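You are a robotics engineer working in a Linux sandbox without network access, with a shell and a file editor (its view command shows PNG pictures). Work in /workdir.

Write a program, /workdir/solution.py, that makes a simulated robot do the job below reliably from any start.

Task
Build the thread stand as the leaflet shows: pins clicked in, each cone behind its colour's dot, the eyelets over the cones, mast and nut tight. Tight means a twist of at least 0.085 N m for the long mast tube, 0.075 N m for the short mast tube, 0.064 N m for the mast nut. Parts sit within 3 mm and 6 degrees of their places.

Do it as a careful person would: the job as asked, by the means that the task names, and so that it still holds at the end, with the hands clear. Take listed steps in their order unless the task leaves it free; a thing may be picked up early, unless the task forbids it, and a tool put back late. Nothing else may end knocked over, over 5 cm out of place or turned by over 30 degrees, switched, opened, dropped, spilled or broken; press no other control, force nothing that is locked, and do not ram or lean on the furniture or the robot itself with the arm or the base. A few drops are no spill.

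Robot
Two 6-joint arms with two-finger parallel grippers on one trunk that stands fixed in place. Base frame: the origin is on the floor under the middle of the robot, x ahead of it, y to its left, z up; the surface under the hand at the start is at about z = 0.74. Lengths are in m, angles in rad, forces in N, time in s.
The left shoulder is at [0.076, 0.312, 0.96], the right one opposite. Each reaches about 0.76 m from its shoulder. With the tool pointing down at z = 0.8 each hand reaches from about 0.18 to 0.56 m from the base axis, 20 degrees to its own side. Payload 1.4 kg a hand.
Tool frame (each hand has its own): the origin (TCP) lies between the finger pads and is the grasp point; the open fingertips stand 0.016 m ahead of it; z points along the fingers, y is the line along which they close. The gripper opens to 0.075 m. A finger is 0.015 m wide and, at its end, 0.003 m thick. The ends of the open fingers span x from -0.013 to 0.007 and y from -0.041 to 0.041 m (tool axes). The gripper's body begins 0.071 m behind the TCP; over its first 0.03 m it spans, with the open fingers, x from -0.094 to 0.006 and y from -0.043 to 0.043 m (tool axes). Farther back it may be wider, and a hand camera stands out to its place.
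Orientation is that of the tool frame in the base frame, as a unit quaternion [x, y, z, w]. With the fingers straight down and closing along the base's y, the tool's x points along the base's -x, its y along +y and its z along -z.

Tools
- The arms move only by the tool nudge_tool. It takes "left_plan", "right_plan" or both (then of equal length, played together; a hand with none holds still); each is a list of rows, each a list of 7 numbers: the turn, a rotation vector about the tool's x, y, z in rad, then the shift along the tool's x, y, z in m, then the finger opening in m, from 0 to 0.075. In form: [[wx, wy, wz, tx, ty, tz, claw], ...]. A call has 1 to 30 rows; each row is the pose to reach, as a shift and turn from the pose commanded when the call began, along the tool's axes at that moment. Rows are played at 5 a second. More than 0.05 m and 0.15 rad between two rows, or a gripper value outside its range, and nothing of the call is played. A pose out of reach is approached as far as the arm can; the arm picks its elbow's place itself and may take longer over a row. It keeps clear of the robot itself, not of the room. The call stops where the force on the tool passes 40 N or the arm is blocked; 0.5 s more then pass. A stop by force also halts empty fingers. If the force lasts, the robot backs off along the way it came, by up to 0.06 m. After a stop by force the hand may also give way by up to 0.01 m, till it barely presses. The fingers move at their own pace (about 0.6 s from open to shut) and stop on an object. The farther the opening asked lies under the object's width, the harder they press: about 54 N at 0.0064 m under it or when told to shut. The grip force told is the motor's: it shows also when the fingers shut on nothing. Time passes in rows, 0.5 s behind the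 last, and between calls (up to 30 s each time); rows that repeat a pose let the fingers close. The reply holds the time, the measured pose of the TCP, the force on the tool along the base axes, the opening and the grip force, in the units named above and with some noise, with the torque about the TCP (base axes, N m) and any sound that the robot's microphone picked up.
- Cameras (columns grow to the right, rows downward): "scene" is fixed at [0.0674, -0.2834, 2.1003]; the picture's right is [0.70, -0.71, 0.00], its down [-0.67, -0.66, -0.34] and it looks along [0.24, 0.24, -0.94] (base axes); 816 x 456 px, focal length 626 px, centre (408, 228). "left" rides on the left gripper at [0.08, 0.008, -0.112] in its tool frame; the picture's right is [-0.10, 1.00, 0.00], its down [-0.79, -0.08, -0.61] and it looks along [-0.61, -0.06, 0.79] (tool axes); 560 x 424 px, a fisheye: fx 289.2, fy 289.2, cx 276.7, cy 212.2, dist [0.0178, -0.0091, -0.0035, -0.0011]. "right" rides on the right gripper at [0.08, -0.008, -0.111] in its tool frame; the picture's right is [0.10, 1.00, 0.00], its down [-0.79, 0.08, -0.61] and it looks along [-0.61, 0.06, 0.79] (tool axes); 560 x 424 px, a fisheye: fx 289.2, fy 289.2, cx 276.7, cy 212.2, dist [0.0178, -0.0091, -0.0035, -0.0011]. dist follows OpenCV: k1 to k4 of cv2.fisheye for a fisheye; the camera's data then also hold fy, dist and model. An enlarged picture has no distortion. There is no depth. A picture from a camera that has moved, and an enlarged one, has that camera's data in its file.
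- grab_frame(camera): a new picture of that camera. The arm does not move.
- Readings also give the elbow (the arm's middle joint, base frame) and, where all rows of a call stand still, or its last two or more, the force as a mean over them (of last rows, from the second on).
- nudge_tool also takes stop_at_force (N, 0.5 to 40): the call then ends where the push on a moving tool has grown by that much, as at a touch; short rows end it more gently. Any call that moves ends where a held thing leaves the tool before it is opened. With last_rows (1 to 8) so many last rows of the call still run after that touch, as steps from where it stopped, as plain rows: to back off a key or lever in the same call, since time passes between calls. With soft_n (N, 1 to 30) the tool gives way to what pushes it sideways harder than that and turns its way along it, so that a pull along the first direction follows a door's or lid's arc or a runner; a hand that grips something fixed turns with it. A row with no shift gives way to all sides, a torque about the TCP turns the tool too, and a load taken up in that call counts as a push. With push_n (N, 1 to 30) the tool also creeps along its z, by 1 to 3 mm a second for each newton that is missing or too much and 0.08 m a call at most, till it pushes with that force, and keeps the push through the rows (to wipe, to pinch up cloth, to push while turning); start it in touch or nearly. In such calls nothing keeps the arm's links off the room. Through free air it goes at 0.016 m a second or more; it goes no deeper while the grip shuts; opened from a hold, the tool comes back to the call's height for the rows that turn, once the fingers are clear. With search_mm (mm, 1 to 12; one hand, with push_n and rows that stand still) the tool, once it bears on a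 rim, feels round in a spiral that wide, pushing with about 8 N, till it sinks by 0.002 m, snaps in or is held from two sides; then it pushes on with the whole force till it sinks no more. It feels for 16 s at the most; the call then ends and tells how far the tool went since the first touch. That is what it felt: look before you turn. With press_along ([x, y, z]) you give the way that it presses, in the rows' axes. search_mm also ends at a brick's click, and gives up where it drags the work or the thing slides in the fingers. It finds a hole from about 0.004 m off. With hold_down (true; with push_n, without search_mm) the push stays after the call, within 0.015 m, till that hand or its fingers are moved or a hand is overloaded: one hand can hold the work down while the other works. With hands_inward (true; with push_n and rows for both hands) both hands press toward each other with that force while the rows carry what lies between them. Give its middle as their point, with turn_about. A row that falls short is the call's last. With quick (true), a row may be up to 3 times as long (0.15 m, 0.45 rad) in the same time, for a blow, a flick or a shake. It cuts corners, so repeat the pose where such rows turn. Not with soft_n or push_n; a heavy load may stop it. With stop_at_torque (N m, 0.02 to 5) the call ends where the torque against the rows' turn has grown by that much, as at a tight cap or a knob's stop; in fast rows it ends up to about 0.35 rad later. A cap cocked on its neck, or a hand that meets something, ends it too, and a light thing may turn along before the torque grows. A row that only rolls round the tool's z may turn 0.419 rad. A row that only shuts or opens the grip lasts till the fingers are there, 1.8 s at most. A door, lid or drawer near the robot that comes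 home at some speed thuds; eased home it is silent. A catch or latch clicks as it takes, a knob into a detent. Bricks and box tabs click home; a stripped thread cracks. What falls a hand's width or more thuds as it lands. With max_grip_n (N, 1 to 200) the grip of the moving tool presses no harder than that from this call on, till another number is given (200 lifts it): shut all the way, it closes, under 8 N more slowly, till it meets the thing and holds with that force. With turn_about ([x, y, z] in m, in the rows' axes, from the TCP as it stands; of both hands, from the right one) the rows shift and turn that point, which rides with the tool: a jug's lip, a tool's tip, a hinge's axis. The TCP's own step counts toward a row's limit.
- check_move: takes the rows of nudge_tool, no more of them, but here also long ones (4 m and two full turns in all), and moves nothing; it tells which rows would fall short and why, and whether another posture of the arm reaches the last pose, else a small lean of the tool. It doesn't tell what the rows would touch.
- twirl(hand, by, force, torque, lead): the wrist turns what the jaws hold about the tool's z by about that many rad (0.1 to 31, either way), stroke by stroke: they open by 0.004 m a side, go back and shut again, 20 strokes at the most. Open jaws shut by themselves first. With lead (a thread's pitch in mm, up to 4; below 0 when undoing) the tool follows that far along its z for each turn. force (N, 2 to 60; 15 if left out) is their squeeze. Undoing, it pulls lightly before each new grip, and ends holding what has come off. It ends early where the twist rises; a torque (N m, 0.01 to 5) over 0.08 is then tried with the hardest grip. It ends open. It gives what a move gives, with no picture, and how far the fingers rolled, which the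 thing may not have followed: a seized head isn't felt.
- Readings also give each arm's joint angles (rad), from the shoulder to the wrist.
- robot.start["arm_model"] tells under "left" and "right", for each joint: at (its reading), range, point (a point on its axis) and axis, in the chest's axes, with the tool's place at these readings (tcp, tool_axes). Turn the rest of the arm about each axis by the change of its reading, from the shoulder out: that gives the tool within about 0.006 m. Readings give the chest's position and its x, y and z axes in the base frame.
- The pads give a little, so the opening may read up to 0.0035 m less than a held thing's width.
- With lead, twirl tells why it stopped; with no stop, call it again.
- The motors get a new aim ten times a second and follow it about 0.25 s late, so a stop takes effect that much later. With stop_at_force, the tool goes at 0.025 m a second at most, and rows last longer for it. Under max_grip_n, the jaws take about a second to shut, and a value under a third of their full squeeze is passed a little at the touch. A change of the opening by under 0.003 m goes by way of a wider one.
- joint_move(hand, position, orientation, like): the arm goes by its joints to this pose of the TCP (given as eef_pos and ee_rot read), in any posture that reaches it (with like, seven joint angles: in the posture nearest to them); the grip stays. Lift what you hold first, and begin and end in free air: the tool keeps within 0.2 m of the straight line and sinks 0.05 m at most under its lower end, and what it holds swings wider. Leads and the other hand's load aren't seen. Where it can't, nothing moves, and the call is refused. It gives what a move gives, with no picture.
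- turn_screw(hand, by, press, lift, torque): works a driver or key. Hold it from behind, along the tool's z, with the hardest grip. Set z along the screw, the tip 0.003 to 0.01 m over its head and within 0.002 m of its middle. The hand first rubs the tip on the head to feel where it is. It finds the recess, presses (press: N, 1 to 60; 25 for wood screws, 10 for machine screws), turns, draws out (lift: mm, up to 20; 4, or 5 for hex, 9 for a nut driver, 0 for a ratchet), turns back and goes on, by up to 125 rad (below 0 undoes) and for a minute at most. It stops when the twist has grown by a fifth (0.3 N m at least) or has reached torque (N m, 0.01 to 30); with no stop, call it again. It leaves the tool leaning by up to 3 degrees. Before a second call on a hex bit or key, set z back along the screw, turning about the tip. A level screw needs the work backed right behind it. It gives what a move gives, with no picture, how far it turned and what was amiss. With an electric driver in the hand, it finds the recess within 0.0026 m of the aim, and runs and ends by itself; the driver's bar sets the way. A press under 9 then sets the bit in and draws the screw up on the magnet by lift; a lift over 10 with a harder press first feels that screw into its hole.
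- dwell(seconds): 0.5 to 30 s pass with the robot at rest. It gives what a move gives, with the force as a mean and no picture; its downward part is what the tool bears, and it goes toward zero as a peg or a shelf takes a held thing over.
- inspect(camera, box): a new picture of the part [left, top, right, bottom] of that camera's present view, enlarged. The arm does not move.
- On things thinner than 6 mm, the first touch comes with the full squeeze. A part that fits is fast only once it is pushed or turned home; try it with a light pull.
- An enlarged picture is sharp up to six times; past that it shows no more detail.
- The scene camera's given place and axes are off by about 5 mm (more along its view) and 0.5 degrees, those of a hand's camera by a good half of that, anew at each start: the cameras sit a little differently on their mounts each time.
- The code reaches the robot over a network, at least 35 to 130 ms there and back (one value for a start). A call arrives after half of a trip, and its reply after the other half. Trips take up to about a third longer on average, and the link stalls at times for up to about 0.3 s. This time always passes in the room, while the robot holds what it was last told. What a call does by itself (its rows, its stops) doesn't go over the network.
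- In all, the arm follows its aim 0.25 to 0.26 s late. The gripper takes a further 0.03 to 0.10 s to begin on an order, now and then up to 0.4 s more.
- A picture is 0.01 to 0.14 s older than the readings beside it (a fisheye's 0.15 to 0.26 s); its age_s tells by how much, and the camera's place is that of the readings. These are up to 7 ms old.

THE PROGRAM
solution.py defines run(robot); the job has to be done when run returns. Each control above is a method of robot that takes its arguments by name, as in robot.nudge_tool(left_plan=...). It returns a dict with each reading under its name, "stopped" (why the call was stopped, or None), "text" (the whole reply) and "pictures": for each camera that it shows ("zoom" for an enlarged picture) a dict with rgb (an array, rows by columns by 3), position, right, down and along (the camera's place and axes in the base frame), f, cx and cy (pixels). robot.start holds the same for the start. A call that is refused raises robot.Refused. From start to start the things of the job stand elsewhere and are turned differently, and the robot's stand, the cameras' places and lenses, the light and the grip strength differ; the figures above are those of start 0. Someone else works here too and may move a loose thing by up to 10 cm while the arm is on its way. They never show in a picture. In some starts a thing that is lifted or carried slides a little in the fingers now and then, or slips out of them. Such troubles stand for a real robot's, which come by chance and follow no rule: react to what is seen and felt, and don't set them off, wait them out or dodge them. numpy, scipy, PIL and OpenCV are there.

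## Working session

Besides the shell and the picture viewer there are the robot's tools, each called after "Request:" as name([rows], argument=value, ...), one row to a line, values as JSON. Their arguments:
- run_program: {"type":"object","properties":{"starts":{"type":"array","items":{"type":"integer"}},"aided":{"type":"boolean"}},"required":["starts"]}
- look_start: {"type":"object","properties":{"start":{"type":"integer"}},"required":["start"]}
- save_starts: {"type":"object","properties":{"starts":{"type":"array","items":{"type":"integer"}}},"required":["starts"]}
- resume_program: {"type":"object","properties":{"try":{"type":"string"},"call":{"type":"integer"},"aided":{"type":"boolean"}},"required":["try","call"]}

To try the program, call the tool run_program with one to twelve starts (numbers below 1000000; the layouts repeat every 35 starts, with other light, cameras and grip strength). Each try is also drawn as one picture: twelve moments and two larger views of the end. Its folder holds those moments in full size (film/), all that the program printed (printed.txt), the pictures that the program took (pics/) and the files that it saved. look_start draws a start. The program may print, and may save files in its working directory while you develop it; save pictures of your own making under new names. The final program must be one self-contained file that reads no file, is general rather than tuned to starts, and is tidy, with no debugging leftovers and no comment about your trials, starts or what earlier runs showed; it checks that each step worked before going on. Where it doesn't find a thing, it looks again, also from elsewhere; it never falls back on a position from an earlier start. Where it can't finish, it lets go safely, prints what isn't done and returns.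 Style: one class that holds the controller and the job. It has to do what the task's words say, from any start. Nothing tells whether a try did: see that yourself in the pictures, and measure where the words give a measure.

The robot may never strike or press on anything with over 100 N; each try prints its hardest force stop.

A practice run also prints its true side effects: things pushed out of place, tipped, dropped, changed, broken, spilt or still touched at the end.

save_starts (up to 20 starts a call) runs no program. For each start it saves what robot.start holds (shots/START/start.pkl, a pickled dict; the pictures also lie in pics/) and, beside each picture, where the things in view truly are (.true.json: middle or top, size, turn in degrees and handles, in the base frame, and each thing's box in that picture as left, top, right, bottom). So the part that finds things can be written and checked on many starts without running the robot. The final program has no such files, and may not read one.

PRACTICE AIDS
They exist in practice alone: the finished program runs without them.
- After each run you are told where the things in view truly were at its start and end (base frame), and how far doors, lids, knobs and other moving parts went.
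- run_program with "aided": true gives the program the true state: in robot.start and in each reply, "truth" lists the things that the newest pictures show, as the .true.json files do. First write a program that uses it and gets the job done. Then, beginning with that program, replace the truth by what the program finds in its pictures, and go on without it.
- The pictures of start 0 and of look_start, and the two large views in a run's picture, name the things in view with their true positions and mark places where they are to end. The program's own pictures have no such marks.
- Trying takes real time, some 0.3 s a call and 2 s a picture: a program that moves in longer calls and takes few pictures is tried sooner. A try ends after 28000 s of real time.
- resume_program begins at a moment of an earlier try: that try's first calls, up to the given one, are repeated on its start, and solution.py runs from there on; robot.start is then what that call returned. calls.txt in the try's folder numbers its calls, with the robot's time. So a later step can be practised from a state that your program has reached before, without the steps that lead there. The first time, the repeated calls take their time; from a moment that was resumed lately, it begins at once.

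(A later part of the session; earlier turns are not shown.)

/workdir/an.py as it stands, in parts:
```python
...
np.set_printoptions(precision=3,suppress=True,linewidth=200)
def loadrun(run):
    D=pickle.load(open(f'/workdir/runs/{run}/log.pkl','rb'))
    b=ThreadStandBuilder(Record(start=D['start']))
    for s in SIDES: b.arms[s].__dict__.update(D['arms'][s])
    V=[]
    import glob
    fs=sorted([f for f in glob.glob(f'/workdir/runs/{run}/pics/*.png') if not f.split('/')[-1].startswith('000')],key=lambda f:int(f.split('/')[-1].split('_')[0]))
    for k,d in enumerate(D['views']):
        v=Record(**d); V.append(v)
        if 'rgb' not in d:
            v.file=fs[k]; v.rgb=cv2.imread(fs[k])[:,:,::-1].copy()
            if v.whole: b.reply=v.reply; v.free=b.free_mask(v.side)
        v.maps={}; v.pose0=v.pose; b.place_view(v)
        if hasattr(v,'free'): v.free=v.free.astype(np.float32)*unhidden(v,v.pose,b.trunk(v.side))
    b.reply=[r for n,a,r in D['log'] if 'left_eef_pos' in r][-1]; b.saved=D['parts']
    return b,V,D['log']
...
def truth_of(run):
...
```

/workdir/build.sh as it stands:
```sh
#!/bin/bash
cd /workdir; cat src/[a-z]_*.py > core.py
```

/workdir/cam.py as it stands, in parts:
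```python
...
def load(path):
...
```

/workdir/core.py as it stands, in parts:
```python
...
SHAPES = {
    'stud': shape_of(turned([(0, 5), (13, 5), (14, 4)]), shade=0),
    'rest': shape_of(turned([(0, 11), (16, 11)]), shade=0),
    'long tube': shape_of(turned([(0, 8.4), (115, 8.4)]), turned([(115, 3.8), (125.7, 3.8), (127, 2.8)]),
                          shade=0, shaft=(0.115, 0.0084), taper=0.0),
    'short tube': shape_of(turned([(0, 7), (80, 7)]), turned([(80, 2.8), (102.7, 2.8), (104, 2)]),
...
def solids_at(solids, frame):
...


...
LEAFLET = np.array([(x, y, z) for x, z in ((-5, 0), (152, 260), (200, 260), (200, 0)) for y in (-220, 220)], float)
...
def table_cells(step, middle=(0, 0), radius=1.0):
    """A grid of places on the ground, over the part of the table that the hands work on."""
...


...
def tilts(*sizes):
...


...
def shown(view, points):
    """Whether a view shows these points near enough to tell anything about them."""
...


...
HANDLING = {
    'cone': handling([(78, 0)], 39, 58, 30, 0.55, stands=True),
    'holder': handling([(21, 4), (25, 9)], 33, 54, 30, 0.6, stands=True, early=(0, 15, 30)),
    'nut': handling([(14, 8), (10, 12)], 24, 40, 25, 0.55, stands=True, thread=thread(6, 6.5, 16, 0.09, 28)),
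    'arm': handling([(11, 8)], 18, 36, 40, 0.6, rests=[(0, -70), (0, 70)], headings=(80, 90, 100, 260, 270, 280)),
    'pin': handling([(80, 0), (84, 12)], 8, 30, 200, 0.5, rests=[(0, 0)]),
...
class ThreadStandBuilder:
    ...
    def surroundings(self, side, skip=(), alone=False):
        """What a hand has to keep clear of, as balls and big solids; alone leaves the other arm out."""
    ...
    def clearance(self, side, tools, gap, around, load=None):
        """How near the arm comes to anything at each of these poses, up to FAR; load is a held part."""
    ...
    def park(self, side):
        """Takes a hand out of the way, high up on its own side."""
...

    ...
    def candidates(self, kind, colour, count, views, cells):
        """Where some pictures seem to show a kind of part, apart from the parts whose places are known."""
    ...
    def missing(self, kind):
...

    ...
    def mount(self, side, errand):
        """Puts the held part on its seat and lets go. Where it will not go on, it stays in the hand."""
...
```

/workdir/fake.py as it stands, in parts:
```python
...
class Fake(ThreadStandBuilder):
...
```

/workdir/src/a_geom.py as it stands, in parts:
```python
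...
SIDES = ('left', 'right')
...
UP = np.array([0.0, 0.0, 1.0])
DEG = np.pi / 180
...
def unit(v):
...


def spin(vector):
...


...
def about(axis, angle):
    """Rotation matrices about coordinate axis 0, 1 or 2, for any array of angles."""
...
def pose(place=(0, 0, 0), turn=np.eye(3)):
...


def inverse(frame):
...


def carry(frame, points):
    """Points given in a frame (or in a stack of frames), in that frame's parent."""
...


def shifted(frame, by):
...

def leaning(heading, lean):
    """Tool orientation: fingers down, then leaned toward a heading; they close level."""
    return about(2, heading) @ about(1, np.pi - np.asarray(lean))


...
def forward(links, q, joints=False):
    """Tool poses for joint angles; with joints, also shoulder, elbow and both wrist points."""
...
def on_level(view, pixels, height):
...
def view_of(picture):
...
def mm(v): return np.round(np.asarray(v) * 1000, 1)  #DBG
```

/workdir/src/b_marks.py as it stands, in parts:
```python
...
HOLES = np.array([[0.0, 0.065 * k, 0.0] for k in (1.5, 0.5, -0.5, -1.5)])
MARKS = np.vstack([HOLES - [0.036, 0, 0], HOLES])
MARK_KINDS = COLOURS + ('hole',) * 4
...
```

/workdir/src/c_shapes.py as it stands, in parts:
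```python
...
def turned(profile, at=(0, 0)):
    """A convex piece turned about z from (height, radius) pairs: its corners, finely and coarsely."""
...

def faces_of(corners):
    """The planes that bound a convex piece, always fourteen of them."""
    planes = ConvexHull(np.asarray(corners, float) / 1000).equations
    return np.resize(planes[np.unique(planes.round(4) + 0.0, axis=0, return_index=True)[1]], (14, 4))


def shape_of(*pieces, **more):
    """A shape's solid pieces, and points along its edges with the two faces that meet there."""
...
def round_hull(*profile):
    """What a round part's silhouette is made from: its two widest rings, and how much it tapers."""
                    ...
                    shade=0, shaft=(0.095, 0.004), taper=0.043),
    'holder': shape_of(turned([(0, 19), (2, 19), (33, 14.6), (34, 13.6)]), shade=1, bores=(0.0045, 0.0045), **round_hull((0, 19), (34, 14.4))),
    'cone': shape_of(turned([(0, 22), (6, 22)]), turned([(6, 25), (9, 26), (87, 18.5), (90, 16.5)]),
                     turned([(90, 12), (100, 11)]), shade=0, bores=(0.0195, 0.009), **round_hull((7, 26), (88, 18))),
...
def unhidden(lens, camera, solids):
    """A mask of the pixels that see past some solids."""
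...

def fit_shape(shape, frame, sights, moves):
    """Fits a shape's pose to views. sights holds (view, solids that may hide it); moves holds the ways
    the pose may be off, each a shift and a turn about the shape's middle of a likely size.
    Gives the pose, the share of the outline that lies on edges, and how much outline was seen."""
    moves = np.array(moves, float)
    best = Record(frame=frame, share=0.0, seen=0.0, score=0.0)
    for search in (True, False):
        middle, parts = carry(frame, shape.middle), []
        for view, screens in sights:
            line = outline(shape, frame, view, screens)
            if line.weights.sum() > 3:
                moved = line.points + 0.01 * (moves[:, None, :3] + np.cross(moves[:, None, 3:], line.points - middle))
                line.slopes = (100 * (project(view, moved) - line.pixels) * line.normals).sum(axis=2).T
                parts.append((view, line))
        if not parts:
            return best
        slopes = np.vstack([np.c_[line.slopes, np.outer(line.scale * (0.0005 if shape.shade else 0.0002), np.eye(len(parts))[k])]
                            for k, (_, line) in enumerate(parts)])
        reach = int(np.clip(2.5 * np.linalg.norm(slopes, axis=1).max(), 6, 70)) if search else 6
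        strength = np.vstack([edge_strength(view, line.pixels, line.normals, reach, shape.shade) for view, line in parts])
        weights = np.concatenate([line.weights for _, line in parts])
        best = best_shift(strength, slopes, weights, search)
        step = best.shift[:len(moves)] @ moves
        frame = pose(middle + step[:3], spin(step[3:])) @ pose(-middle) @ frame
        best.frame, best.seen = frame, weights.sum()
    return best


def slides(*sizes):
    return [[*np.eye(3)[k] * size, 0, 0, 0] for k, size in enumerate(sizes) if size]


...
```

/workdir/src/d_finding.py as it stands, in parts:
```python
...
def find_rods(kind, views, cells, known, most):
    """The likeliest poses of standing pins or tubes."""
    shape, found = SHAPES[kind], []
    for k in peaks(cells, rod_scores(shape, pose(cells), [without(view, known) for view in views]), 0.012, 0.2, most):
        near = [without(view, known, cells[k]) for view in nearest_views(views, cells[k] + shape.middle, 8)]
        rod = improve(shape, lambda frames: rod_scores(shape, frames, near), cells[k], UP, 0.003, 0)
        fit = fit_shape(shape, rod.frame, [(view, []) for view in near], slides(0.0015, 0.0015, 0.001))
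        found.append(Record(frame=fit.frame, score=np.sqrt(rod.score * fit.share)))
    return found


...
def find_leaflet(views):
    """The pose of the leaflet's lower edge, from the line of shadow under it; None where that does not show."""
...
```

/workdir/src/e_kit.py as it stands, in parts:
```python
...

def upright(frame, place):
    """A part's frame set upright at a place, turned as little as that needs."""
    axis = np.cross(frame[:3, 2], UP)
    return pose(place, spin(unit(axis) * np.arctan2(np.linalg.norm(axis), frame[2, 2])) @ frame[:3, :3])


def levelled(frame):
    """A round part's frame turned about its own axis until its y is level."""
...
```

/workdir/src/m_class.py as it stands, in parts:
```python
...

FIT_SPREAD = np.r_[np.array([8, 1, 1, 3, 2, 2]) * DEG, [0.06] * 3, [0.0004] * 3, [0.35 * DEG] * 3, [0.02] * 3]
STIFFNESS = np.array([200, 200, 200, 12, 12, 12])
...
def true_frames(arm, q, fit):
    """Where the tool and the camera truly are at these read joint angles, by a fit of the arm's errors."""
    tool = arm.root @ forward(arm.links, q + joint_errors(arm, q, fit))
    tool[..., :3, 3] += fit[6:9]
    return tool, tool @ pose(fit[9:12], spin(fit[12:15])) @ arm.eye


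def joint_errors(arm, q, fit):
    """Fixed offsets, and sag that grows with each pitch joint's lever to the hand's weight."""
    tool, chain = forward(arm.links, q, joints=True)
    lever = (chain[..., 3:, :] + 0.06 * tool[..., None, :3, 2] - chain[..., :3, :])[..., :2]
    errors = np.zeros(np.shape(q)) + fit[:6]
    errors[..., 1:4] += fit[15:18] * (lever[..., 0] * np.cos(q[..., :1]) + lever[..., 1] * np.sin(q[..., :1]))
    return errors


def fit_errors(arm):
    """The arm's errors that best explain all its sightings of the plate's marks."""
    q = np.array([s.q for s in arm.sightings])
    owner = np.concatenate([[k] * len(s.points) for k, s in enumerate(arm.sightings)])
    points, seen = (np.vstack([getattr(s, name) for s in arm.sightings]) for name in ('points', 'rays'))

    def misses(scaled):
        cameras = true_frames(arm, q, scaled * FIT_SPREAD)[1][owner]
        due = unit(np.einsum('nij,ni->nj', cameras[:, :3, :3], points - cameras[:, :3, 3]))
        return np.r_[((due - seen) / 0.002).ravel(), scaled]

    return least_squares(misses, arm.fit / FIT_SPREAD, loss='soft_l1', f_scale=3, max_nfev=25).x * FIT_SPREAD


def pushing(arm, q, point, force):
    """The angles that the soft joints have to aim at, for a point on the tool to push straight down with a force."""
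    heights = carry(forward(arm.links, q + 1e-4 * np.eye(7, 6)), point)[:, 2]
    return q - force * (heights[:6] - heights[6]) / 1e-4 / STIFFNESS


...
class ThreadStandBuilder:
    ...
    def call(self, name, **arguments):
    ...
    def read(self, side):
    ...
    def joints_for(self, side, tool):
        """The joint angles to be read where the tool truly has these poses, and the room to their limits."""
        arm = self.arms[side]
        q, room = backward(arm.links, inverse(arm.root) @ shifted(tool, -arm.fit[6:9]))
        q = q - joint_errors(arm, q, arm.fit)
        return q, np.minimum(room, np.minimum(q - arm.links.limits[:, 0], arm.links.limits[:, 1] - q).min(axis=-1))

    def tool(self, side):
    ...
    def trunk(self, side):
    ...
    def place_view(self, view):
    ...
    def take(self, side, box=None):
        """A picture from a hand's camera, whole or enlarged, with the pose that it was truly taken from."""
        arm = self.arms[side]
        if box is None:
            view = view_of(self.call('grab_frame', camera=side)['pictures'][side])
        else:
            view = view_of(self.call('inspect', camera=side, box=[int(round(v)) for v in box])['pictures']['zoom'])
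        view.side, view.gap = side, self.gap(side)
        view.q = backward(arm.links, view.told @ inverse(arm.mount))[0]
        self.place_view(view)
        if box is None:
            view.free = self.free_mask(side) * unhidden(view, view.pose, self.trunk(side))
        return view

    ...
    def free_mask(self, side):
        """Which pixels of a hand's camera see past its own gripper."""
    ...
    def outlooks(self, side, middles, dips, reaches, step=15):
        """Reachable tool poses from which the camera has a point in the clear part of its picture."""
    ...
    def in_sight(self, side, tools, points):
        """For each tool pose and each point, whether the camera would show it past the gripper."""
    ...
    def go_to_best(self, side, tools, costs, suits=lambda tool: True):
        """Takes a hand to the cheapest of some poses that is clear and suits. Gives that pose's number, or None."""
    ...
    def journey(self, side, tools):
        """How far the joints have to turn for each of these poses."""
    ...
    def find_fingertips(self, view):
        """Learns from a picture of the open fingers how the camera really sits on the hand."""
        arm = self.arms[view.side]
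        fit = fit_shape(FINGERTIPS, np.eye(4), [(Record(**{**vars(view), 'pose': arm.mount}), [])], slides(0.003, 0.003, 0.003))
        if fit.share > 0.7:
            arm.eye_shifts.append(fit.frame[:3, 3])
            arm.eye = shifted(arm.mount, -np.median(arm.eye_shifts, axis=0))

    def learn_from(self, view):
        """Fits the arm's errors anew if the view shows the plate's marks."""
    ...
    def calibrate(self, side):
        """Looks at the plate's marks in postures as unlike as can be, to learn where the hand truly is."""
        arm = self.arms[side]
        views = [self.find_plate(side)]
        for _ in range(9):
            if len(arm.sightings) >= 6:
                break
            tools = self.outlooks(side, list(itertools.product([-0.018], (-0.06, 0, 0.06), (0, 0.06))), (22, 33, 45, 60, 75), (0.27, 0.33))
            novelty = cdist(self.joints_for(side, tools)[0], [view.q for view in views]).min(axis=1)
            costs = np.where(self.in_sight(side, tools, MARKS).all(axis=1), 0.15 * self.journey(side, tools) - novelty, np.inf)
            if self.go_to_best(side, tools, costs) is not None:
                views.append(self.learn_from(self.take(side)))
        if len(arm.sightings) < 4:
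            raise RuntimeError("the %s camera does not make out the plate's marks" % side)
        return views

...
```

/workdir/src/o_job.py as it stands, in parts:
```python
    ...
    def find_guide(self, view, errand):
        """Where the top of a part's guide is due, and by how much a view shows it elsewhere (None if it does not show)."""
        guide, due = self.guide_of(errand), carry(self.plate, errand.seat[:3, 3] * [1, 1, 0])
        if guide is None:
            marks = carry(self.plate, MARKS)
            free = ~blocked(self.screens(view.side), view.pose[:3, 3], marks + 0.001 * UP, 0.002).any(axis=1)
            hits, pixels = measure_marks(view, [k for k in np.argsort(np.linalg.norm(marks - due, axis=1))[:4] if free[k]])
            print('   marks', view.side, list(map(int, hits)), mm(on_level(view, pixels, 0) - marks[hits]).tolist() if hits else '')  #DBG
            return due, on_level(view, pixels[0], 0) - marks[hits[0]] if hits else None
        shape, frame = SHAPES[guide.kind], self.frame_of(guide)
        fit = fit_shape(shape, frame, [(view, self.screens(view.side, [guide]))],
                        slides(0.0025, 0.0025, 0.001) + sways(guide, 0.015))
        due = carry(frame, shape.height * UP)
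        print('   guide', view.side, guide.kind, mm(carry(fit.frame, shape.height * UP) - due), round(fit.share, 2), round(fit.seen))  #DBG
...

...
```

View /tmp/o.png

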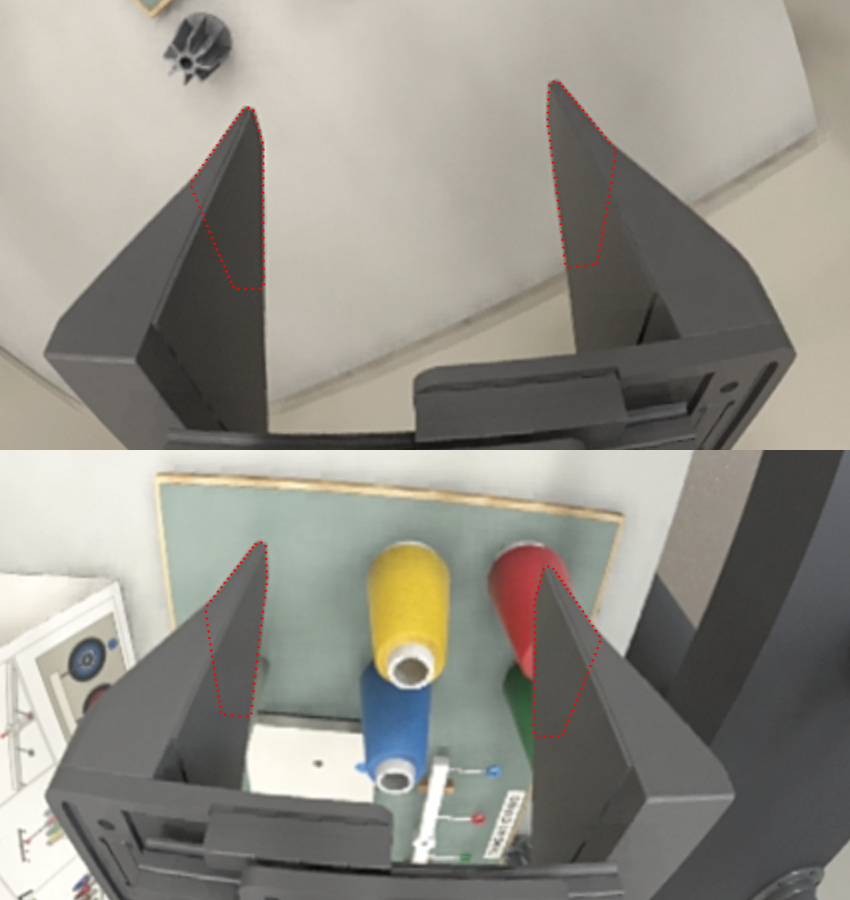

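```bash
cd /workdir
python - <<'E'
def sub(f,*pairs):
    s=open(f).read()
    for a,b in pairs:
        assert s.count(a)==1,(f,a,s.count(a)); s=s.replace(a,b)
    open(f,'w').write(s)
open('/workdir/ed.py','w').write('''def sub(f,*pairs):
    f='/workdir/'+f; s=open(f).read()
    for a,b in pairs:
        assert s.count(a)==1,(f,a,s.count(a)); s=s.replace(a,b)
    open(f,'w').write(s)
''')
sub('src/m_class.py',
("[0.06] * 3, [0.0004] * 3, [0.35 * DEG] * 3, [0.02] * 3]","[0.06] * 3, [0.0015] * 3, [0.35 * DEG] * 3, [0.012] * 3]"),
("""    tool = arm.root @ forward(arm.links, q + joint_errors(arm, q, fit))
    tool[..., :3, 3] += fit[6:9]
    return tool, tool @ pose(fit[9:12], spin(fit[12:15])) @ arm.eye
""","""    tool = shifted(arm.root, fit[6:9]) @ forward(arm.links, q + joint_errors(arm, q, fit)) @ pose(fit[9:12])
    return tool, tool @ pose(turn=spin(fit[12:15])) @ arm.eye
"""),
("errors[..., 1:4] += fit[15:18] * (","errors[..., 1:4] += (0.015 + fit[15:18]) * ("),
("inverse(arm.root) @ shifted(tool, -arm.fit[6:9]))","inverse(shifted(arm.root, arm.fit[6:9])) @ tool @ pose(-arm.fit[9:12]))"),
("[(Record(**{**vars(view), 'pose': arm.mount}), [])]","[(Record(rgb=view.rgb, f=view.f, bend=view.bend, centre=view.centre, pose=arm.mount), [])]"),
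("""def pushing(arm""","""def information(arm, q):
    \"\"\"What a sighting of the plate's marks from each of some postures tells about the arm's errors.\"\"\"
    seen = np.array([unit(carry(inverse(true_frames(arm, q, arm.fit + step * FIT_SPREAD)[1]), MARKS)) for step in 1e-3 * np.eye(19, 18)])
    slopes = (seen[:18] - seen[18]).reshape(18, len(q), 3 * len(MARKS)) / (1e-3 * 0.004)
    return np.einsum('anm,bnm->nab', slopes, slopes)


def pushing(arm"""),
("""        for _ in range(9):
            if len(arm.sightings) >= 6:
                break
            tools = self.outlooks(side, list(itertools.product([-0.018], (-0.06, 0, 0.06), (0, 0.06))), (22, 33, 45, 60, 75), (0.27, 0.33))
            novelty = cdist(self.joints_for(side, tools)[0], [view.q for view in views]).min(axis=1)
            costs = np.where(self.in_sight(side, tools, MARKS).all(axis=1), 0.15 * self.journey(side, tools) - novelty, np.inf)
            if self.go_to_best(side, tools, costs) is not None:
""","""        for _ in range(11):
            if len(arm.sightings) >= 7:
                break
            tools = self.outlooks(side, list(itertools.product([-0.018], (-0.06, 0, 0.06), (0, 0.06))), (22, 33, 45, 60, 75), (0.21, 0.27, 0.33))
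            tools = tools[self.in_sight(side, tools, MARKS).all(axis=1)]
            so_far = np.eye(18) + information(arm, np.array([view.q for view in views])).sum(axis=0)
            gains = np.linalg.slogdet(so_far + information(arm, self.joints_for(side, tools)[0]))[1]
            if self.go_to_best(side, tools, 0.1 * self.journey(side, tools) - gains) is not None:
"""),
("""        view = view_of(self.call('grab_frame', camera=side)['pictures'][side])""","""        view = view_of(self.call('grab_frame', camera=side)['pictures'][side])"""),
)
sub('src/b_marks.py',("MARKS = np.vstack([HOLES - [0.036, 0, 0], HOLES])","MARKS = np.vstack([HOLES + [-0.036, 0, 0.0003], HOLES - 0.0003 * UP])"))
sub('src/o_job.py',("mm(on_level(view, pixels, 0) - marks[hits])","mm(on_level(view, pixels, marks[hits, 2:]) - marks[hits])"),("on_level(view, pixels[0], 0) - marks[hits[0]]","on_level(view, pixels[0], marks[hits[0], 2]) - marks[hits[0]]"))
sub('src/c_shapes.py',
("""def faces_of(corners):""","""def blade(profile, angle):
    \"\"\"A thin upright plate through the z axis, from (height, radius) pairs.\"\"\"
    return (np.array([(x, y, z) for z, r in profile for x in (-r, r) for y in (-0.8, 0.8)]) @ about(2, angle),) * 2


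def faces_of(corners):"""),
("""    'holder': shape_of(turned([(0, 19), (2, 19), (33, 14.6), (34, 13.6)]), shade=1, bores=(0.0045, 0.0045), **round_hull((0, 19), (34, 14.4))),
""","""    'holder': shape_of(turned([(0, 19), (2, 19)]), *(blade([(2, 18.8), (33.7, 15)], k * np.pi / 4) for k in range(4)),
                       shade=1, finned=True, bores=(0.0045, 0.0045), **round_hull((0, 19), (34, 14.4))),
"""),
("""def fit_shape(shape, frame, sights, moves):
    \"\"\"Fits a shape's pose to views. sights holds (view, solids that may hide it); moves holds the ways
    the pose may be off, each a shift and a turn about the shape's middle of a likely size.
    Gives the pose, the share of the outline that lies on edges, and how much outline was seen.\"\"\"
""","""def fit_outline(shape, frame, sights, moves):
"""),
("""def slides(*sizes):""","""def fit_shape(shape, frame, sights, moves):
    \"\"\"Fits a shape's pose to views. sights holds (view, solids that may hide it); moves holds the ways
    the pose may be off, each a shift and a turn about the shape's middle of a likely size.
    Gives the pose, the share of the outline that lies on edges, and how much outline was seen.\"\"\"
    if not hasattr(shape, 'finned'):
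        return fit_outline(shape, frame, sights, moves)
    fit = max((fit_outline(shape, frame @ pose(turn=about(2, angle)), sights, [*moves, [0, 0, 0, *0.06 * frame[:3, 2]]])
               for angle in np.arange(5) * 9 * DEG), key=lambda one: one.score)
    fit.frame = pointed(frame, fit.frame[:3, 3], fit.frame[:3, 2])
    return fit


def slides(*sizes):"""))
sub('src/e_kit.py',("""def upright(frame, place):
    \"\"\"A part's frame set upright at a place, turned as little as that needs.\"\"\"
    axis = np.cross(frame[:3, 2], UP)
    return pose(place, spin(unit(axis) * np.arctan2(np.linalg.norm(axis), frame[2, 2])) @ frame[:3, :3])


""",""))
sub('src/a_geom.py',("""def leaning(heading""","""def pointed(frame, place, axis):
    \"\"\"A frame moved to a place with its z along an axis, turned as little as that needs.\"\"\"
    hinge = np.cross(frame[:3, 2], axis)
    return pose(place, spin(unit(hinge) * np.arctan2(np.linalg.norm(hinge), frame[:3, 2] @ axis)) @ frame[:3, :3])


def leaning(heading"""))
sub('an.py',("def loadrun(run):","def loadrun(run,recal=False):"),
("""    b.reply=[r for n,a,r in D['log'] if 'left_eef_pos' in r][-1]""","""    if recal:
        import re
        for a in b.arms.values(): a.eye=a.mount; a.eye_shifts=[]; a.sightings=[]; a.fit=np.r_[a.fit[:9],np.zeros(9)]; a.masks.clear()
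        for v in V[:recal if recal>1 else 24]:
            if not v.whole: break
            b.learn_from(v)
        for v in V:
            b.place_view(v)
            if v.whole and hasattr(v,'reply'): b.reply=v.reply; v.free=b.free_mask(v.side)*unhidden(v,v.pose,b.trunk(v.side))
    b.reply=[r for n,a,r in D['log'] if 'left_eef_pos' in r][-1]"""))
E
./build.sh; cat > /tmp/c8.py <<'E'
import sys; sys.path.insert(0,'/workdir')
from an import *
D=pickle.load(open('/tmp/cal.pkl','rb')); out=[]
for n in (100,108,110,116,118,113):
    b,V,L=loadrun('022_start%d'%n,recal=True and sum(s.calib for s in D[n][0])+1)
    for side in SIDES:
        a=b.arms[side]; E=[]
        for s in D[n][0]:
            if s.side==side and not s.calib:
                C=true_frames(a,s.q,a.fit)[1]; P=MARKS[s.hits]; d=np.linalg.norm(P-C[:3,3],axis=1); E.append(np.linalg.norm(((unit((P-C[:3,3])@C[:3,:3])-s.rays)*d[:,None]).mean(axis=0)))
        print(n,side,len(a.sightings),mm(np.sqrt(np.mean(np.square(E)))),mm(max(E)),mm(a.fit[9:12]))
E
python /tmp/c8.py
```

```text
100 left 7 1.1 2.1 [-2.4  0.4 -1.3]
100 right 6 1.0 1.2 [-0.1 -0.4 -0.3]
108 left 6 2.3 3.9 [-0.  -0.2 -1. ]
108 right 6 2.7 5.2 [ 1.7 -0.2  1.5]
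110 left 6 2.6 6.1 [-1.7 -0.3 -2.1]
110 right 6 2.4 5.4 [-1.  -0.4  1.2]
116 left 7 2.1 4.3 [ 0.1  1.2 -2.8]
116 right 6 2.1 4.3 [-0.2 -0.4 -1.4]
118 left 6 2.0 5.1 [-0.1  0.3  0. ]
118 right 6 2.2 4.5 [0.2 0.6 0.4]
113 left 6 5.5 7.5 [ 0.2  0.4 -1.6]
113 right 6 2.0 3.3 [-2.7  1.  -1.2]
```

```bash
cd /workdir; python - <<'E'
from ed import sub
sub('src/m_class.py',("""    \"\"\"The arm's errors that best explain all its sightings of the plate's marks.\"\"\"
""","""    \"\"\"The arm's errors that best explain all its sightings of the plate's marks.
    The pattern within a picture counts for more than its place, which the joints' play blurs.\"\"\"
"""),("""    points, seen = (np.vstack([getattr(s, name) for s in arm.sightings]) for name in ('points', 'rays'))
""","""    points, seen = (np.vstack([getattr(s, name) for s in arm.sightings]) for name in ('points', 'rays'))
    weights = (np.eye(len(owner)) - 0.82 * (owner[:, None] == owner) / np.bincount(owner)[owner]) / 0.001
"""),("np.r_[((due - seen) / 0.002).ravel(), scaled]","np.r_[(weights @ (due - seen)).ravel(), scaled]"))
E
./build.sh; python /tmp/c8.py
```

```text
100 left 7 1.4 2.5 [-0.7  0.9 -0.2]
100 right 6 1.4 1.6 [ 0.6 -1.3 -1. ]
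108 left 6 1.9 3.8 [ 0.3 -0.1 -0.6]
108 right 6 1.3 2.6 [1.2 0.2 0.5]
110 left 6 1.5 2.8 [-0.3 -0.1 -0.6]
110 right 6 2.4 5.8 [-0.2 -0.6  0. ]
116 left 7 2.0 4.2 [ 1.1  1.1 -1.4]
116 right 6 2.5 5.3 [ 0.2 -0.6 -0.9]
118 left 6 2.0 6.2 [ 0.1  0.1 -0.4]
118 right 6 1.6 2.6 [ 0.  -0.2  0. ]
113 left 6 3.6 5.7 [ 0.3  0.4 -0.4]
113 right 6 1.2 1.8 [-1.7 -0.1 -1.5]
```

```bash
cd /workdir; python - <<'E'
from ed import sub
sub('src/d_finding.py',("[(view, []) for view in near], slides(0.0015, 0.0015, 0.001))","[(view, []) for view in near], slides(0.0015, 0.0015, 0.001) + tilts(0.015, 0.015))"))
E
./build.sh; cat > /tmp/q.py <<'E'
import os; os.environ['OMP_NUM_THREADS']=os.environ['OPENBLAS_NUM_THREADS']='1'
import sys; sys.path.insert(0,'/workdir')
from an import *
cv2.setNumThreads(1)
SETS=['019_start%d'%n for n in (41,42,52,65,58)]+['020_start%d'%n for n in (38,44,50,77,87,63)]+['021_start%d'%n for n in (100,102,108,109)]
def prep(r):
    b,V,L=loadrun(r,recal=20); V=list(itertools.takewhile(lambda v:v.whole,V))[:20 if r>'021' else 99]
    edge=find_leaflet(V)
    if edge is not None: b.leaflet=carry(edge,LEAFLET/1000)
    return b,V
if __name__=='__main__':
  for r in SETS[int(sys.argv[1])::2]:
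    b,V=prep(r); T=truth_of(r); C=table_cells(0.005); print('==',r,len(V),end=' ')
    for kind in HANDLING:
        sh=SHAPES[kind]; out=[]; fl=[]
        for colour in dict.fromkeys(p.colour for p in b.missing(kind)):
            lost=[p for p in b.missing(kind) if p.colour==colour]; done=[]
            for f in b.candidates(kind,colour,len(lost),V,C):
                c=carry(f.frame,sh.middle); t=min(T,key=lambda t:np.linalg.norm((t.centre-c)[:2])); d=np.linalg.norm((t.centre-c)[:2]); tl=np.degrees(np.arccos(min(1,f.frame[2,2])))
                if d<0.015 and t.kind==kind:
                    if any(t is x for x in done): continue
                    done.append(t); out.append('%.0f'%(100*f.score)+('/%.0fmm'%(d*1000) if d>0.0035 else '')+('/t%.0f:%d'%(tl,t.tilt) if abs(tl-t.tilt)>6 else '')); lost.pop().frame=f.frame
                else: fl.append(f.score)
            out+=['MISS']*len(lost)
        print(kind[:5],' '.join(out),'(%.0f)'%(100*max(fl)) if fl else '',end=' | ')
    print(flush=True)
E
(python /tmp/q.py 0 > /tmp/q0.txt 2>&1 & python /tmp/q.py 1 > /tmp/q1.txt 2>&1; wait); cat /tmp/q0.txt /tmp/q1.txt
```

```text
Traceback (most recent call last):
  File "/tmp/q.py", line 13, in <module>
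    b,V=prep(r); T=truth_of(r); C=table_cells(0.005); print('==',r,len(V),end=' ')
        ~~~~^^^
  File "/tmp/q.py", line 7, in prep
    b,V,L=loadrun(r,recal=20); V=list(itertools.takewhile(lambda v:v.whole,V))[:20 if r>'021' else 99]
          ~~~~~~~^^^^^^^^^^^^
  File "/workdir/an.py", line 23, in loadrun
    if not v.whole: break
           ^^^^^^^
AttributeError: 'types.SimpleNamespace' object has no attribute 'whole'
Traceback (most recent call last):
  File "/tmp/q.py", line 13, in <module>
    b,V=prep(r); T=truth_of(r); C=table_cells(0.005); print('==',r,len(V),end=' ')
        ~~~~^^^
  File "/tmp/q.py", line 7, in prep
    b,V,L=loadrun(r,recal=20); V=list(itertools.takewhile(lambda v:v.whole,V))[:20 if r>'021' else 99]
          ~~~~~~~^^^^^^^^^^^^
  File "/workdir/an.py", line 23, in loadrun
    if not v.whole: break
           ^^^^^^^
AttributeError: 'types.SimpleNamespace' object has no attribute 'whole'
```

```bash
cd /workdir; python - <<'E'
from ed import sub
sub('an.py',("        v.maps={}; v.pose0","        v.whole=hasattr(v,'free') or d.get('whole',False); v.maps={}; v.pose0"))
E
(python /tmp/q.py 0 > /tmp/q0.txt 2>&1 & python /tmp/q.py 1 > /tmp/q1.txt 2>&1; wait); cat /tmp/q0.txt /tmp/q1.txt
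```

```text
== 019_start41 20 cone 62 61 52 64  | holde 75 64 64 MISS (39) | nut 71 (42) | arm 76  | pin 63 62 59 58 (47) | long  63 (26) | short 55 (37) | 
== 019_start52 19 cone 50 50 45 62  | holde 76 68 66 56 (34) | nut 54 (33) | arm 84  | pin 62 56 54 53 (43) | long  62 (25) | short 52 (42) | 
== 019_start58 20 cone 36 54 32/11mm 46  | holde 74 68 67 64 (36) | nut 66 (40) | arm 85 (0) | pin 63 59 56 56 (39) | long  63 (34) | short 48/6mm (34) | 
== 020_start44 23 cone 58/4mm 66/4mm 54 65  | holde 74 72 65 65 (42) | nut 69 (32) | arm 77 (0) | pin 63 62 57 57 (45) | long  63 (27) | short 66 (39) | 
== 020_start77 21 cone 57 64 65 69  | holde 68 68 65 45/6mm/t0:97 (37) | nut 53 (38) | arm 76  | pin 63 58 57 56 (46) | long  66 (32) | short 59 (39) | 
== 020_start63 24 cone 64 54 47 68  | holde 74 74 72 63/t21:28 (36) | nut 65 (35) | arm 81 (39) | pin 67 63 62 59 (49) | long  61 (29) | short 63 (38) | 
== 021_start102 20 cone 40/11mm/t16:0 62 59 67  | holde 82 72 62 60 (39) | nut 66 (33) | arm 80 (15) | pin 67 65 60 57 (53) | long  67 (36) | short 64 (47) | 
== 021_start109 20 cone 66 62 62 67  | holde 67 66 62 58/5mm/t92:31 (34) | nut 61 (45) | arm 79  | pin 52 51 49 48 (53) | long  65 (30) | short 66 (33) | 
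== 019_start42 20 cone 55/4mm 65 43/4mm 67  | holde 75 71 65 63 (40) | nut 68 (41) | arm 82  | pin 67 62 60 57 (43) | long  58 (27) | short 47 (41) | 
== 019_start65 19 cone 68 65 60 66  | holde 72 70 51/10mm 43/10mm (37) | nut 42/10mm/t45:0 (44) | arm 82  | pin 66 62 61 56 (45) | long  62 (32) | short 59 (42) | 
== 020_start38 24 cone 62 69 63 71  | holde 76 72 67 63/t174:0 (37) | nut 67 (55) | arm 80 (38) | pin 63 62 56 52 (43) | long  60 (30) | short 49 (38) | 
== 020_start50 23 cone 57 64 61 74  | holde 68 63/t12:0 59 53 (38) | nut 65/4mm/t23:0 (37) | arm 78 (31) | pin 56 53 50 42 (43) | long  66 (26) | short 51 (32) | 
== 020_start87 24 cone 59 54 55 62  | holde 68 66 54/t97:0 38/7mm/t27:97 (41) | nut 63 (37) | arm 74  | pin 65 61 56 55 (41) | long  57 (26) | short 50 (23) | 
== 021_start100 20 cone 64 58 64/4mm 62  | holde 69 59 51/11mm/t16:0 41/10mm (34) | nut 79 (35) | arm 78  | pin 61 60 59 57 (41) | long  52 (31) | short 53 (38) | 
== 021_start108 20 cone 61 67 59 69  | holde 67 65 63 62 (38) | nut 70 (54) | arm 81 (43) | pin 60 58 55 53 (47) | long  58 (35) | short 60 (31) | 
```

```bash
cd /workdir; sed -i "s/recal=20)/recal=int(os.environ.get('RC',20)))/" /tmp/q.py; (RC=0 python /tmp/q.py 0 > /tmp/q0.txt 2>&1 & RC=0 python /tmp/q.py 1 > /tmp/q1.txt 2>&1; wait); cat /tmp/q0.txt /tmp/q1.txt
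```

```text
== 019_start41 20 cone 64 55 56 47  | holde 67 66 57/4mm MISS (36) | nut 49/5mm (33) | arm 73  | pin 59 56 55 51 (44) | long  37/4mm (28) | short 50 (32) | 
== 019_start52 19 cone 32/7mm/t99:0 41 28 39  | holde 71/6mm 59/7mm 49 38/7mm/t0:97 (27) | nut 36/7mm (33) | arm 78 (0) | pin 52/7mm 46 42 41 (43) | long  44 (25) | short MISS (35) | 
== 019_start58 20 cone 31/7mm/t98:0 46 28/13mm/t90:0 44  | holde 73 57 52 47/8mm (35) | nut 58 (33) | arm 78 (37) | pin 58 51 51 41 (42) | long  46 (31) | short MISS (39) | 
== 020_start44 23 cone 38 62 49/4mm 50  | holde 73 57/7mm/t24:0 51/4mm 50/6mm/t21:0 (38) | nut 44/6mm (39) | arm 72 (0) | pin 58 55 53 50 (44) | long  47 (25) | short 49 (35) | 
== 020_start77 21 cone 42 39 52 51  | holde 68 56 46/5mm/t16:0 41 (35) | nut 44 (38) | arm 69 (0) | pin 53 50 48 46 (46) | long  42/9mm (39) | short 45 (36) | 
== 020_start63 24 cone 57 31 46 33  | holde 75 66 64 57/4mm (35) | nut 57 (35) | arm 71 (41) | pin 60 56 56 55 (45) | long  49 (30) | short 41 (35) | 
== 021_start102 20 cone 57 57 56 58  | holde 69 54 54/6mm/t16:0 48/9mm/t23:0 (35) | nut 45/4mm (34) | arm 76  | pin 60 59 54 52 (52) | long  56 (35) | short 54 (45) | 
== 021_start109 20 cone 61 47 59 54  | holde 66 63 60 52 (32) | nut 58 (33) | arm 72  | pin 44 44 42 42 (47) | long  47 (30) | short 46 (29) | 
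== 019_start42 20 cone 36 50 39/7mm/t175:0 52  | holde 74 65/t105:97 61/5mm 49 (35) | nut 53/5mm (37) | arm 78  | pin 52 51 48 47/5mm (41) | long  37 (24) | short MISS (36) | 
== 019_start65 19 cone 58 40 55 51  | holde 74 71 67 53 (37) | nut 54 (30) | arm 76  | pin 60 56 54 47 (46) | long  45 (29) | short 44 (36) | 
== 020_start38 24 cone 46 57 54 63  | holde 70 67 60/5mm/t13:0 50 (31) | nut 50/t171:0 (52) | arm 67/5mm (27) | pin 53 50 49 46 (39) | long  51 (29) | short 41 (35) | 
== 020_start50 23 cone 47 54 56 56  | holde 63/4mm 55/4mm 47 44/5mm/t98:0 (36) | nut 58 (47) | arm 74 (25) | pin 51 49 47 43/6mm (41) | long  53 (21) | short 38 (30) | 
== 020_start87 24 cone 53 42 49 56  | holde 59 55 49 40/5mm/t103:97 (34) | nut 56 (39) | arm 70  | pin 55 51 50 47 (42) | long  45 (32) | short 47 (29) | 
== 021_start100 20 cone 47 34 48/5mm 43  | holde 69/6mm 55/t101:0 55 50/7mm/t20:0 (40) | nut 64 (36) | arm 76/4mm  | pin 53 52 51 46 (45) | long  34/4mm (29) | short 38  | 
== 021_start108 20 cone 47 55 59 56  | holde 73 70/4mm 51/4mm/t21:0 48/5mm (26) | nut 38/6mm (38) | arm 72/4mm (43) | pin 51 49 41/4mm 36 (37) | long  46 (33) | short 48 (28) | 
```

```bash
cd /workdir; cat > /tmp/a.py <<'E'
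import sys; sys.path.insert(0,'/tmp')
from q import *
for r in sys.argv[1:]:
    b,V=prep(r); T=truth_of(r); print(r,[(k,len(a.sightings),len(a.eye_shifts),mm(a.eye[:3,3]-a.mount[:3,3]).tolist()) for k,a in b.arms.items()])
    cones=[t for t in T if t.kind=='cone']; sh=SHAPES['cone']; Fs=[pose(t.centre-sh.middle) for t in cones]
    for i,v in enumerate(V):
        out=[]
        for t,F in zip(cones,Fs):
            if shown(v,t.centre[None])[0]:
                sc=np.vstack([solids_at(sh.solids,G) for G in Fs if G is not F]); R=v.pose[:3,:3]; s=unit(t.centre-v.pose[:3,3]); a=unit(np.cross(s,UP)); c=np.cross(a,s)
                f=fit_shape(sh,F,[(v,sc)],[[*0.004*a,0,0,0],[*0.004*c,0,0,0]]); d=f.frame[:3,3]-F[:3,3]
                if f.share>0.5: out.append('%s %4.1f %4.1f'%(t.colour[0],d@a*1000,d@c*1000))
        if out: print('  ',i,v.side[0],'S' if any(np.allclose(s.q,v.q) for s in b.arms[v.side].sightings) else ' ',mm(v.pose[:3,3]).round(),' | '.join(out))
E
python /tmp/a.py 019_start58 019_start52
```

```text
019_start58 [('left', 8, 3, [-2.7, -0.8, 2.3]), ('right', 6, 3, [1.6, 0.4, -4.6])]
   0 l S [-186.  -23.  309.] y -3.1 -0.9 | g -3.0 -1.3 | b -2.1  2.8
   2 l S [-120.  184.  214.] g -1.4  1.6 | r -3.0  2.9
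   4 l S [-226.   54.  212.] y -1.3  0.2 | g -0.9  0.7 | r -1.7  0.8 | b -0.7  0.6
   6 r S [-190.  -12.  315.] y -1.4 -0.7 | b -0.6  3.1
   7 r S [ 54. -80. 290.] y -1.5 -0.6 | g -0.8  1.5 | r -1.1  1.7 | b -1.6  0.5
   9 r S [   4. -115.  290.] g -1.5  1.6
   10 r S [  16. -185.  261.] g  0.4  1.1 | b  0.8  0.4
   12 r   [ -26. -272.  299.] y -3.9  8.0 | r -2.5  9.2
   15 r   [ -28. -446.  302.] y -7.0  0.3 | b -7.5 -1.2
   17 r   [-163. -518.  275.] y -8.4 -3.4 | g -10.2 -4.8 | r -9.9 -0.5 | b -8.2 -2.3
019_start52 [('left', 7, 3, [2.8, -2.5, 0.2]), ('right', 6, 3, [-0.9, -1.0, 0.6])]
   0 l S [-241.  -23.  312.] y -2.2 -0.8 | g -2.1  2.2 | r -2.5 -0.7 | b -1.4  2.5
   2 l S [-120.  226.  214.] g -2.1  1.7
   3 l S [-222.   97.  214.] y -2.0 -0.5 | g -1.0  0.5 | r -2.0  0.0 | b -0.8 -0.2
   5 l S [-122.  104.  261.] g -0.4  2.8 | r -0.1  0.4
   6 r S [-141.  -14.  274.] y -1.7  0.0 | b -0.9  2.6
   7 r S [ 58. -77. 287.] y -2.2 -0.6 | g -1.2  1.6 | r -1.9  3.1 | b -1.9  0.3
   9 r S [-218.  -58.  216.] b -1.1  2.9
   11 r S [ -17. -186.  263.] g -0.0 -1.9
   12 r   [ -26. -442.  300.] y -2.8  0.6 | b -3.6 -0.0
   15 r   [ -30. -272.  301.] y -0.0  4.4 | r  0.4  4.8
   17 r   [-164. -516.  272.] y -4.9  0.4 | g -5.1  2.0 | r -5.3  1.1 | b -4.4  1.9
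```

```bash
cd /workdir; cat > /tmp/c5.py <<'E'
import os; os.environ['OMP_NUM_THREADS']=os.environ['OPENBLAS_NUM_THREADS']='1'
import sys; sys.path.insert(0,'/workdir')
from an import *
import fake
rng=np.random.default_rng(0)
SP=np.r_[FIT_SPREAD,[0.15*DEG]*6]
def fr(a,q,p):
    f=p[:18].copy(); f[:6]+=p[18:]; return true_frames(a,q,f)
def jac(f):
    f0=f(np.zeros(24)); return np.stack([(f(SP*e*1e-3)-f0)/1e-3 for e in np.eye(24)],-1)
def info(a,q):
    J=jac(lambda p:unit(carry(inverse(fr(a,q,p)[1]),MARKS))); J=J.reshape(len(q),24,24)
    N=J[...,18:]@J[...,18:].transpose(0,2,1)+np.eye(24)*0.001**2
    return J[...,:18].transpose(0,2,1)@np.linalg.solve(N,J[...,:18])
for n in (23,8):
  b=fake.Fake(n)
  for s in SIDES: b.arms[s].root=pose(-b.O)
  for side in SIDES:
    b.park(OTHER[side]); a=b.arms[side]
    W=pose(rng.uniform([-0.18,-0.33,0],[0.08,0.35,0.12],(3000,3)),leaning(rng.uniform(-100,100,3000)*DEG,rng.uniform(30,55,3000)*DEG)); q,room=b.joints_for(side,W); q=q[room>0.1][:300]
    JW=jac(lambda p:fr(a,q,p)[0][:,:3,3])[...,:18]; W1=np.einsum('nia,nib->ab',JW,JW)/len(q)
    C=table_cells(0.08); C=C[C[:,1]*SIGN[side]>0.15]; Q=[];P=[]
    for c in C:
        T=b.outlooks(side,c,(50,62,75),(0.3,),30); Q+=list(b.joints_for(side,T)[0]); P+=[c]*len(T)
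    Q=np.array(Q);P=np.array(P); JW=jac(lambda p:0.3*unit(carry(inverse(fr(a,Q,p)[1]),P[:,None])[:,0]))[...,:18]; W2=np.einsum('nia,nib->ab',JW,JW)/len(Q)
    err=lambda H,Wm:np.sqrt(np.einsum('ab,...ba->...',Wm,np.linalg.inv(H)))*1000
    b.reply[side+'_finger_gap']=0.075
    for name,mid,reaches in (('old',(-0.06,0,0.06),(0.27,0.33)),('wide',(-0.06,0,0.06),(0.21,0.27,0.33)),('wider',(-0.15,-0.06,0,0.06,0.15),(0.21,0.27,0.33,0.42))):
        T=b.outlooks(side,list(itertools.product([-0.018],mid,(0,0.06))),(22,33,45,60,75),reaches); T=T[b.in_sight(side,T,MARKS).all(1)]
        T=T[b.clearance(side,T,0.075,b.surroundings(side))>0.02]; Q=b.joints_for(side,T)[0]; I=info(a,Q); I2=information(a,Q)
        for crit in ('D','nov') if name=='old' else ('D',):
            H=H2=np.eye(18); out=[]; used=[]
            for k in range(10):
                j=np.argmax(np.linalg.slogdet(H2+I2)[1]) if crit=='D' else (np.argmax(cdist(Q,Q[used]).min(1)) if used else 0)
                H=H+I[j]; H2=H2+I2[j]; out.append((err(H,W1),err(H,W2))); used.append(j)
            print(n,side,name,len(T),crit,np.round(out[5::2],1).tolist(),np.round(np.linalg.norm((T[used[:8]]@a.eye)[:,:3,3],axis=1),2))
E
python /tmp/c5.py
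```

```text
23 left old 203 D [[2.1, 2.4], [1.9, 2.0], [1.7, 1.9]] [0.29 0.35 0.33 0.31 0.33 0.33 0.39 0.41]
23 left old 203 nov [[2.5, 2.5], [2.3, 2.2], [2.1, 2.0]] [0.31 0.35 0.31 0.41 0.38 0.33 0.35 0.4 ]
23 left wide 230 D [[2.1, 2.2], [1.8, 1.9], [1.7, 1.7]] [0.29 0.26 0.35 0.27 0.31 0.29 0.41 0.27]
23 left wider 471 D [[1.9, 1.8], [1.8, 1.7], [1.6, 1.5]] [0.29 0.26 0.3  0.32 0.54 0.29 0.54 0.28]
23 right old 181 D [[2.1, 2.5], [1.8, 2.0], [1.7, 1.9]] [0.29 0.35 0.31 0.34 0.34 0.32 0.41 0.31]
23 right old 181 nov [[2.4, 2.7], [2.1, 2.3], [1.9, 2.1]] [0.33 0.35 0.35 0.39 0.37 0.38 0.31 0.34]
23 right wide 201 D [[2.0, 2.1], [1.8, 1.9], [1.7, 1.7]] [0.29 0.26 0.35 0.27 0.31 0.35 0.36 0.28]
23 right wider 438 D [[2.1, 1.9], [1.6, 1.6], [1.5, 1.5]] [0.29 0.26 0.35 0.3  0.35 0.55 0.36 0.49]
8 left old 178 D [[2.1, 2.5], [1.8, 2.0], [1.7, 1.9]] [0.29 0.35 0.31 0.34 0.34 0.32 0.41 0.31]
8 left old 178 nov [[2.4, 2.5], [2.2, 2.2], [2.0, 2.0]] [0.31 0.35 0.29 0.41 0.34 0.39 0.41 0.34]
8 left wide 196 D [[2.0, 2.2], [1.8, 1.9], [1.6, 1.8]] [0.29 0.35 0.27 0.31 0.27 0.41 0.31 0.27]
8 left wider 432 D [[1.9, 2.0], [1.7, 1.6], [1.6, 1.5]] [0.29 0.35 0.36 0.27 0.35 0.3  0.57 0.49]
8 right old 208 D [[2.1, 2.3], [1.8, 2.0], [1.7, 1.8]] [0.29 0.35 0.33 0.31 0.33 0.35 0.31 0.41]
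8 right old 208 nov [[2.6, 2.6], [2.2, 2.2], [2.1, 2.2]] [0.31 0.35 0.37 0.39 0.36 0.36 0.33 0.34]
8 right wide 238 D [[2.0, 2.2], [1.8, 1.9], [1.7, 1.7]] [0.29 0.26 0.35 0.27 0.31 0.29 0.41 0.27]
8 right wider 478 D [[1.9, 1.8], [1.7, 1.7], [1.6, 1.5]] [0.29 0.26 0.3  0.36 0.36 0.54 0.54 0.28]
```

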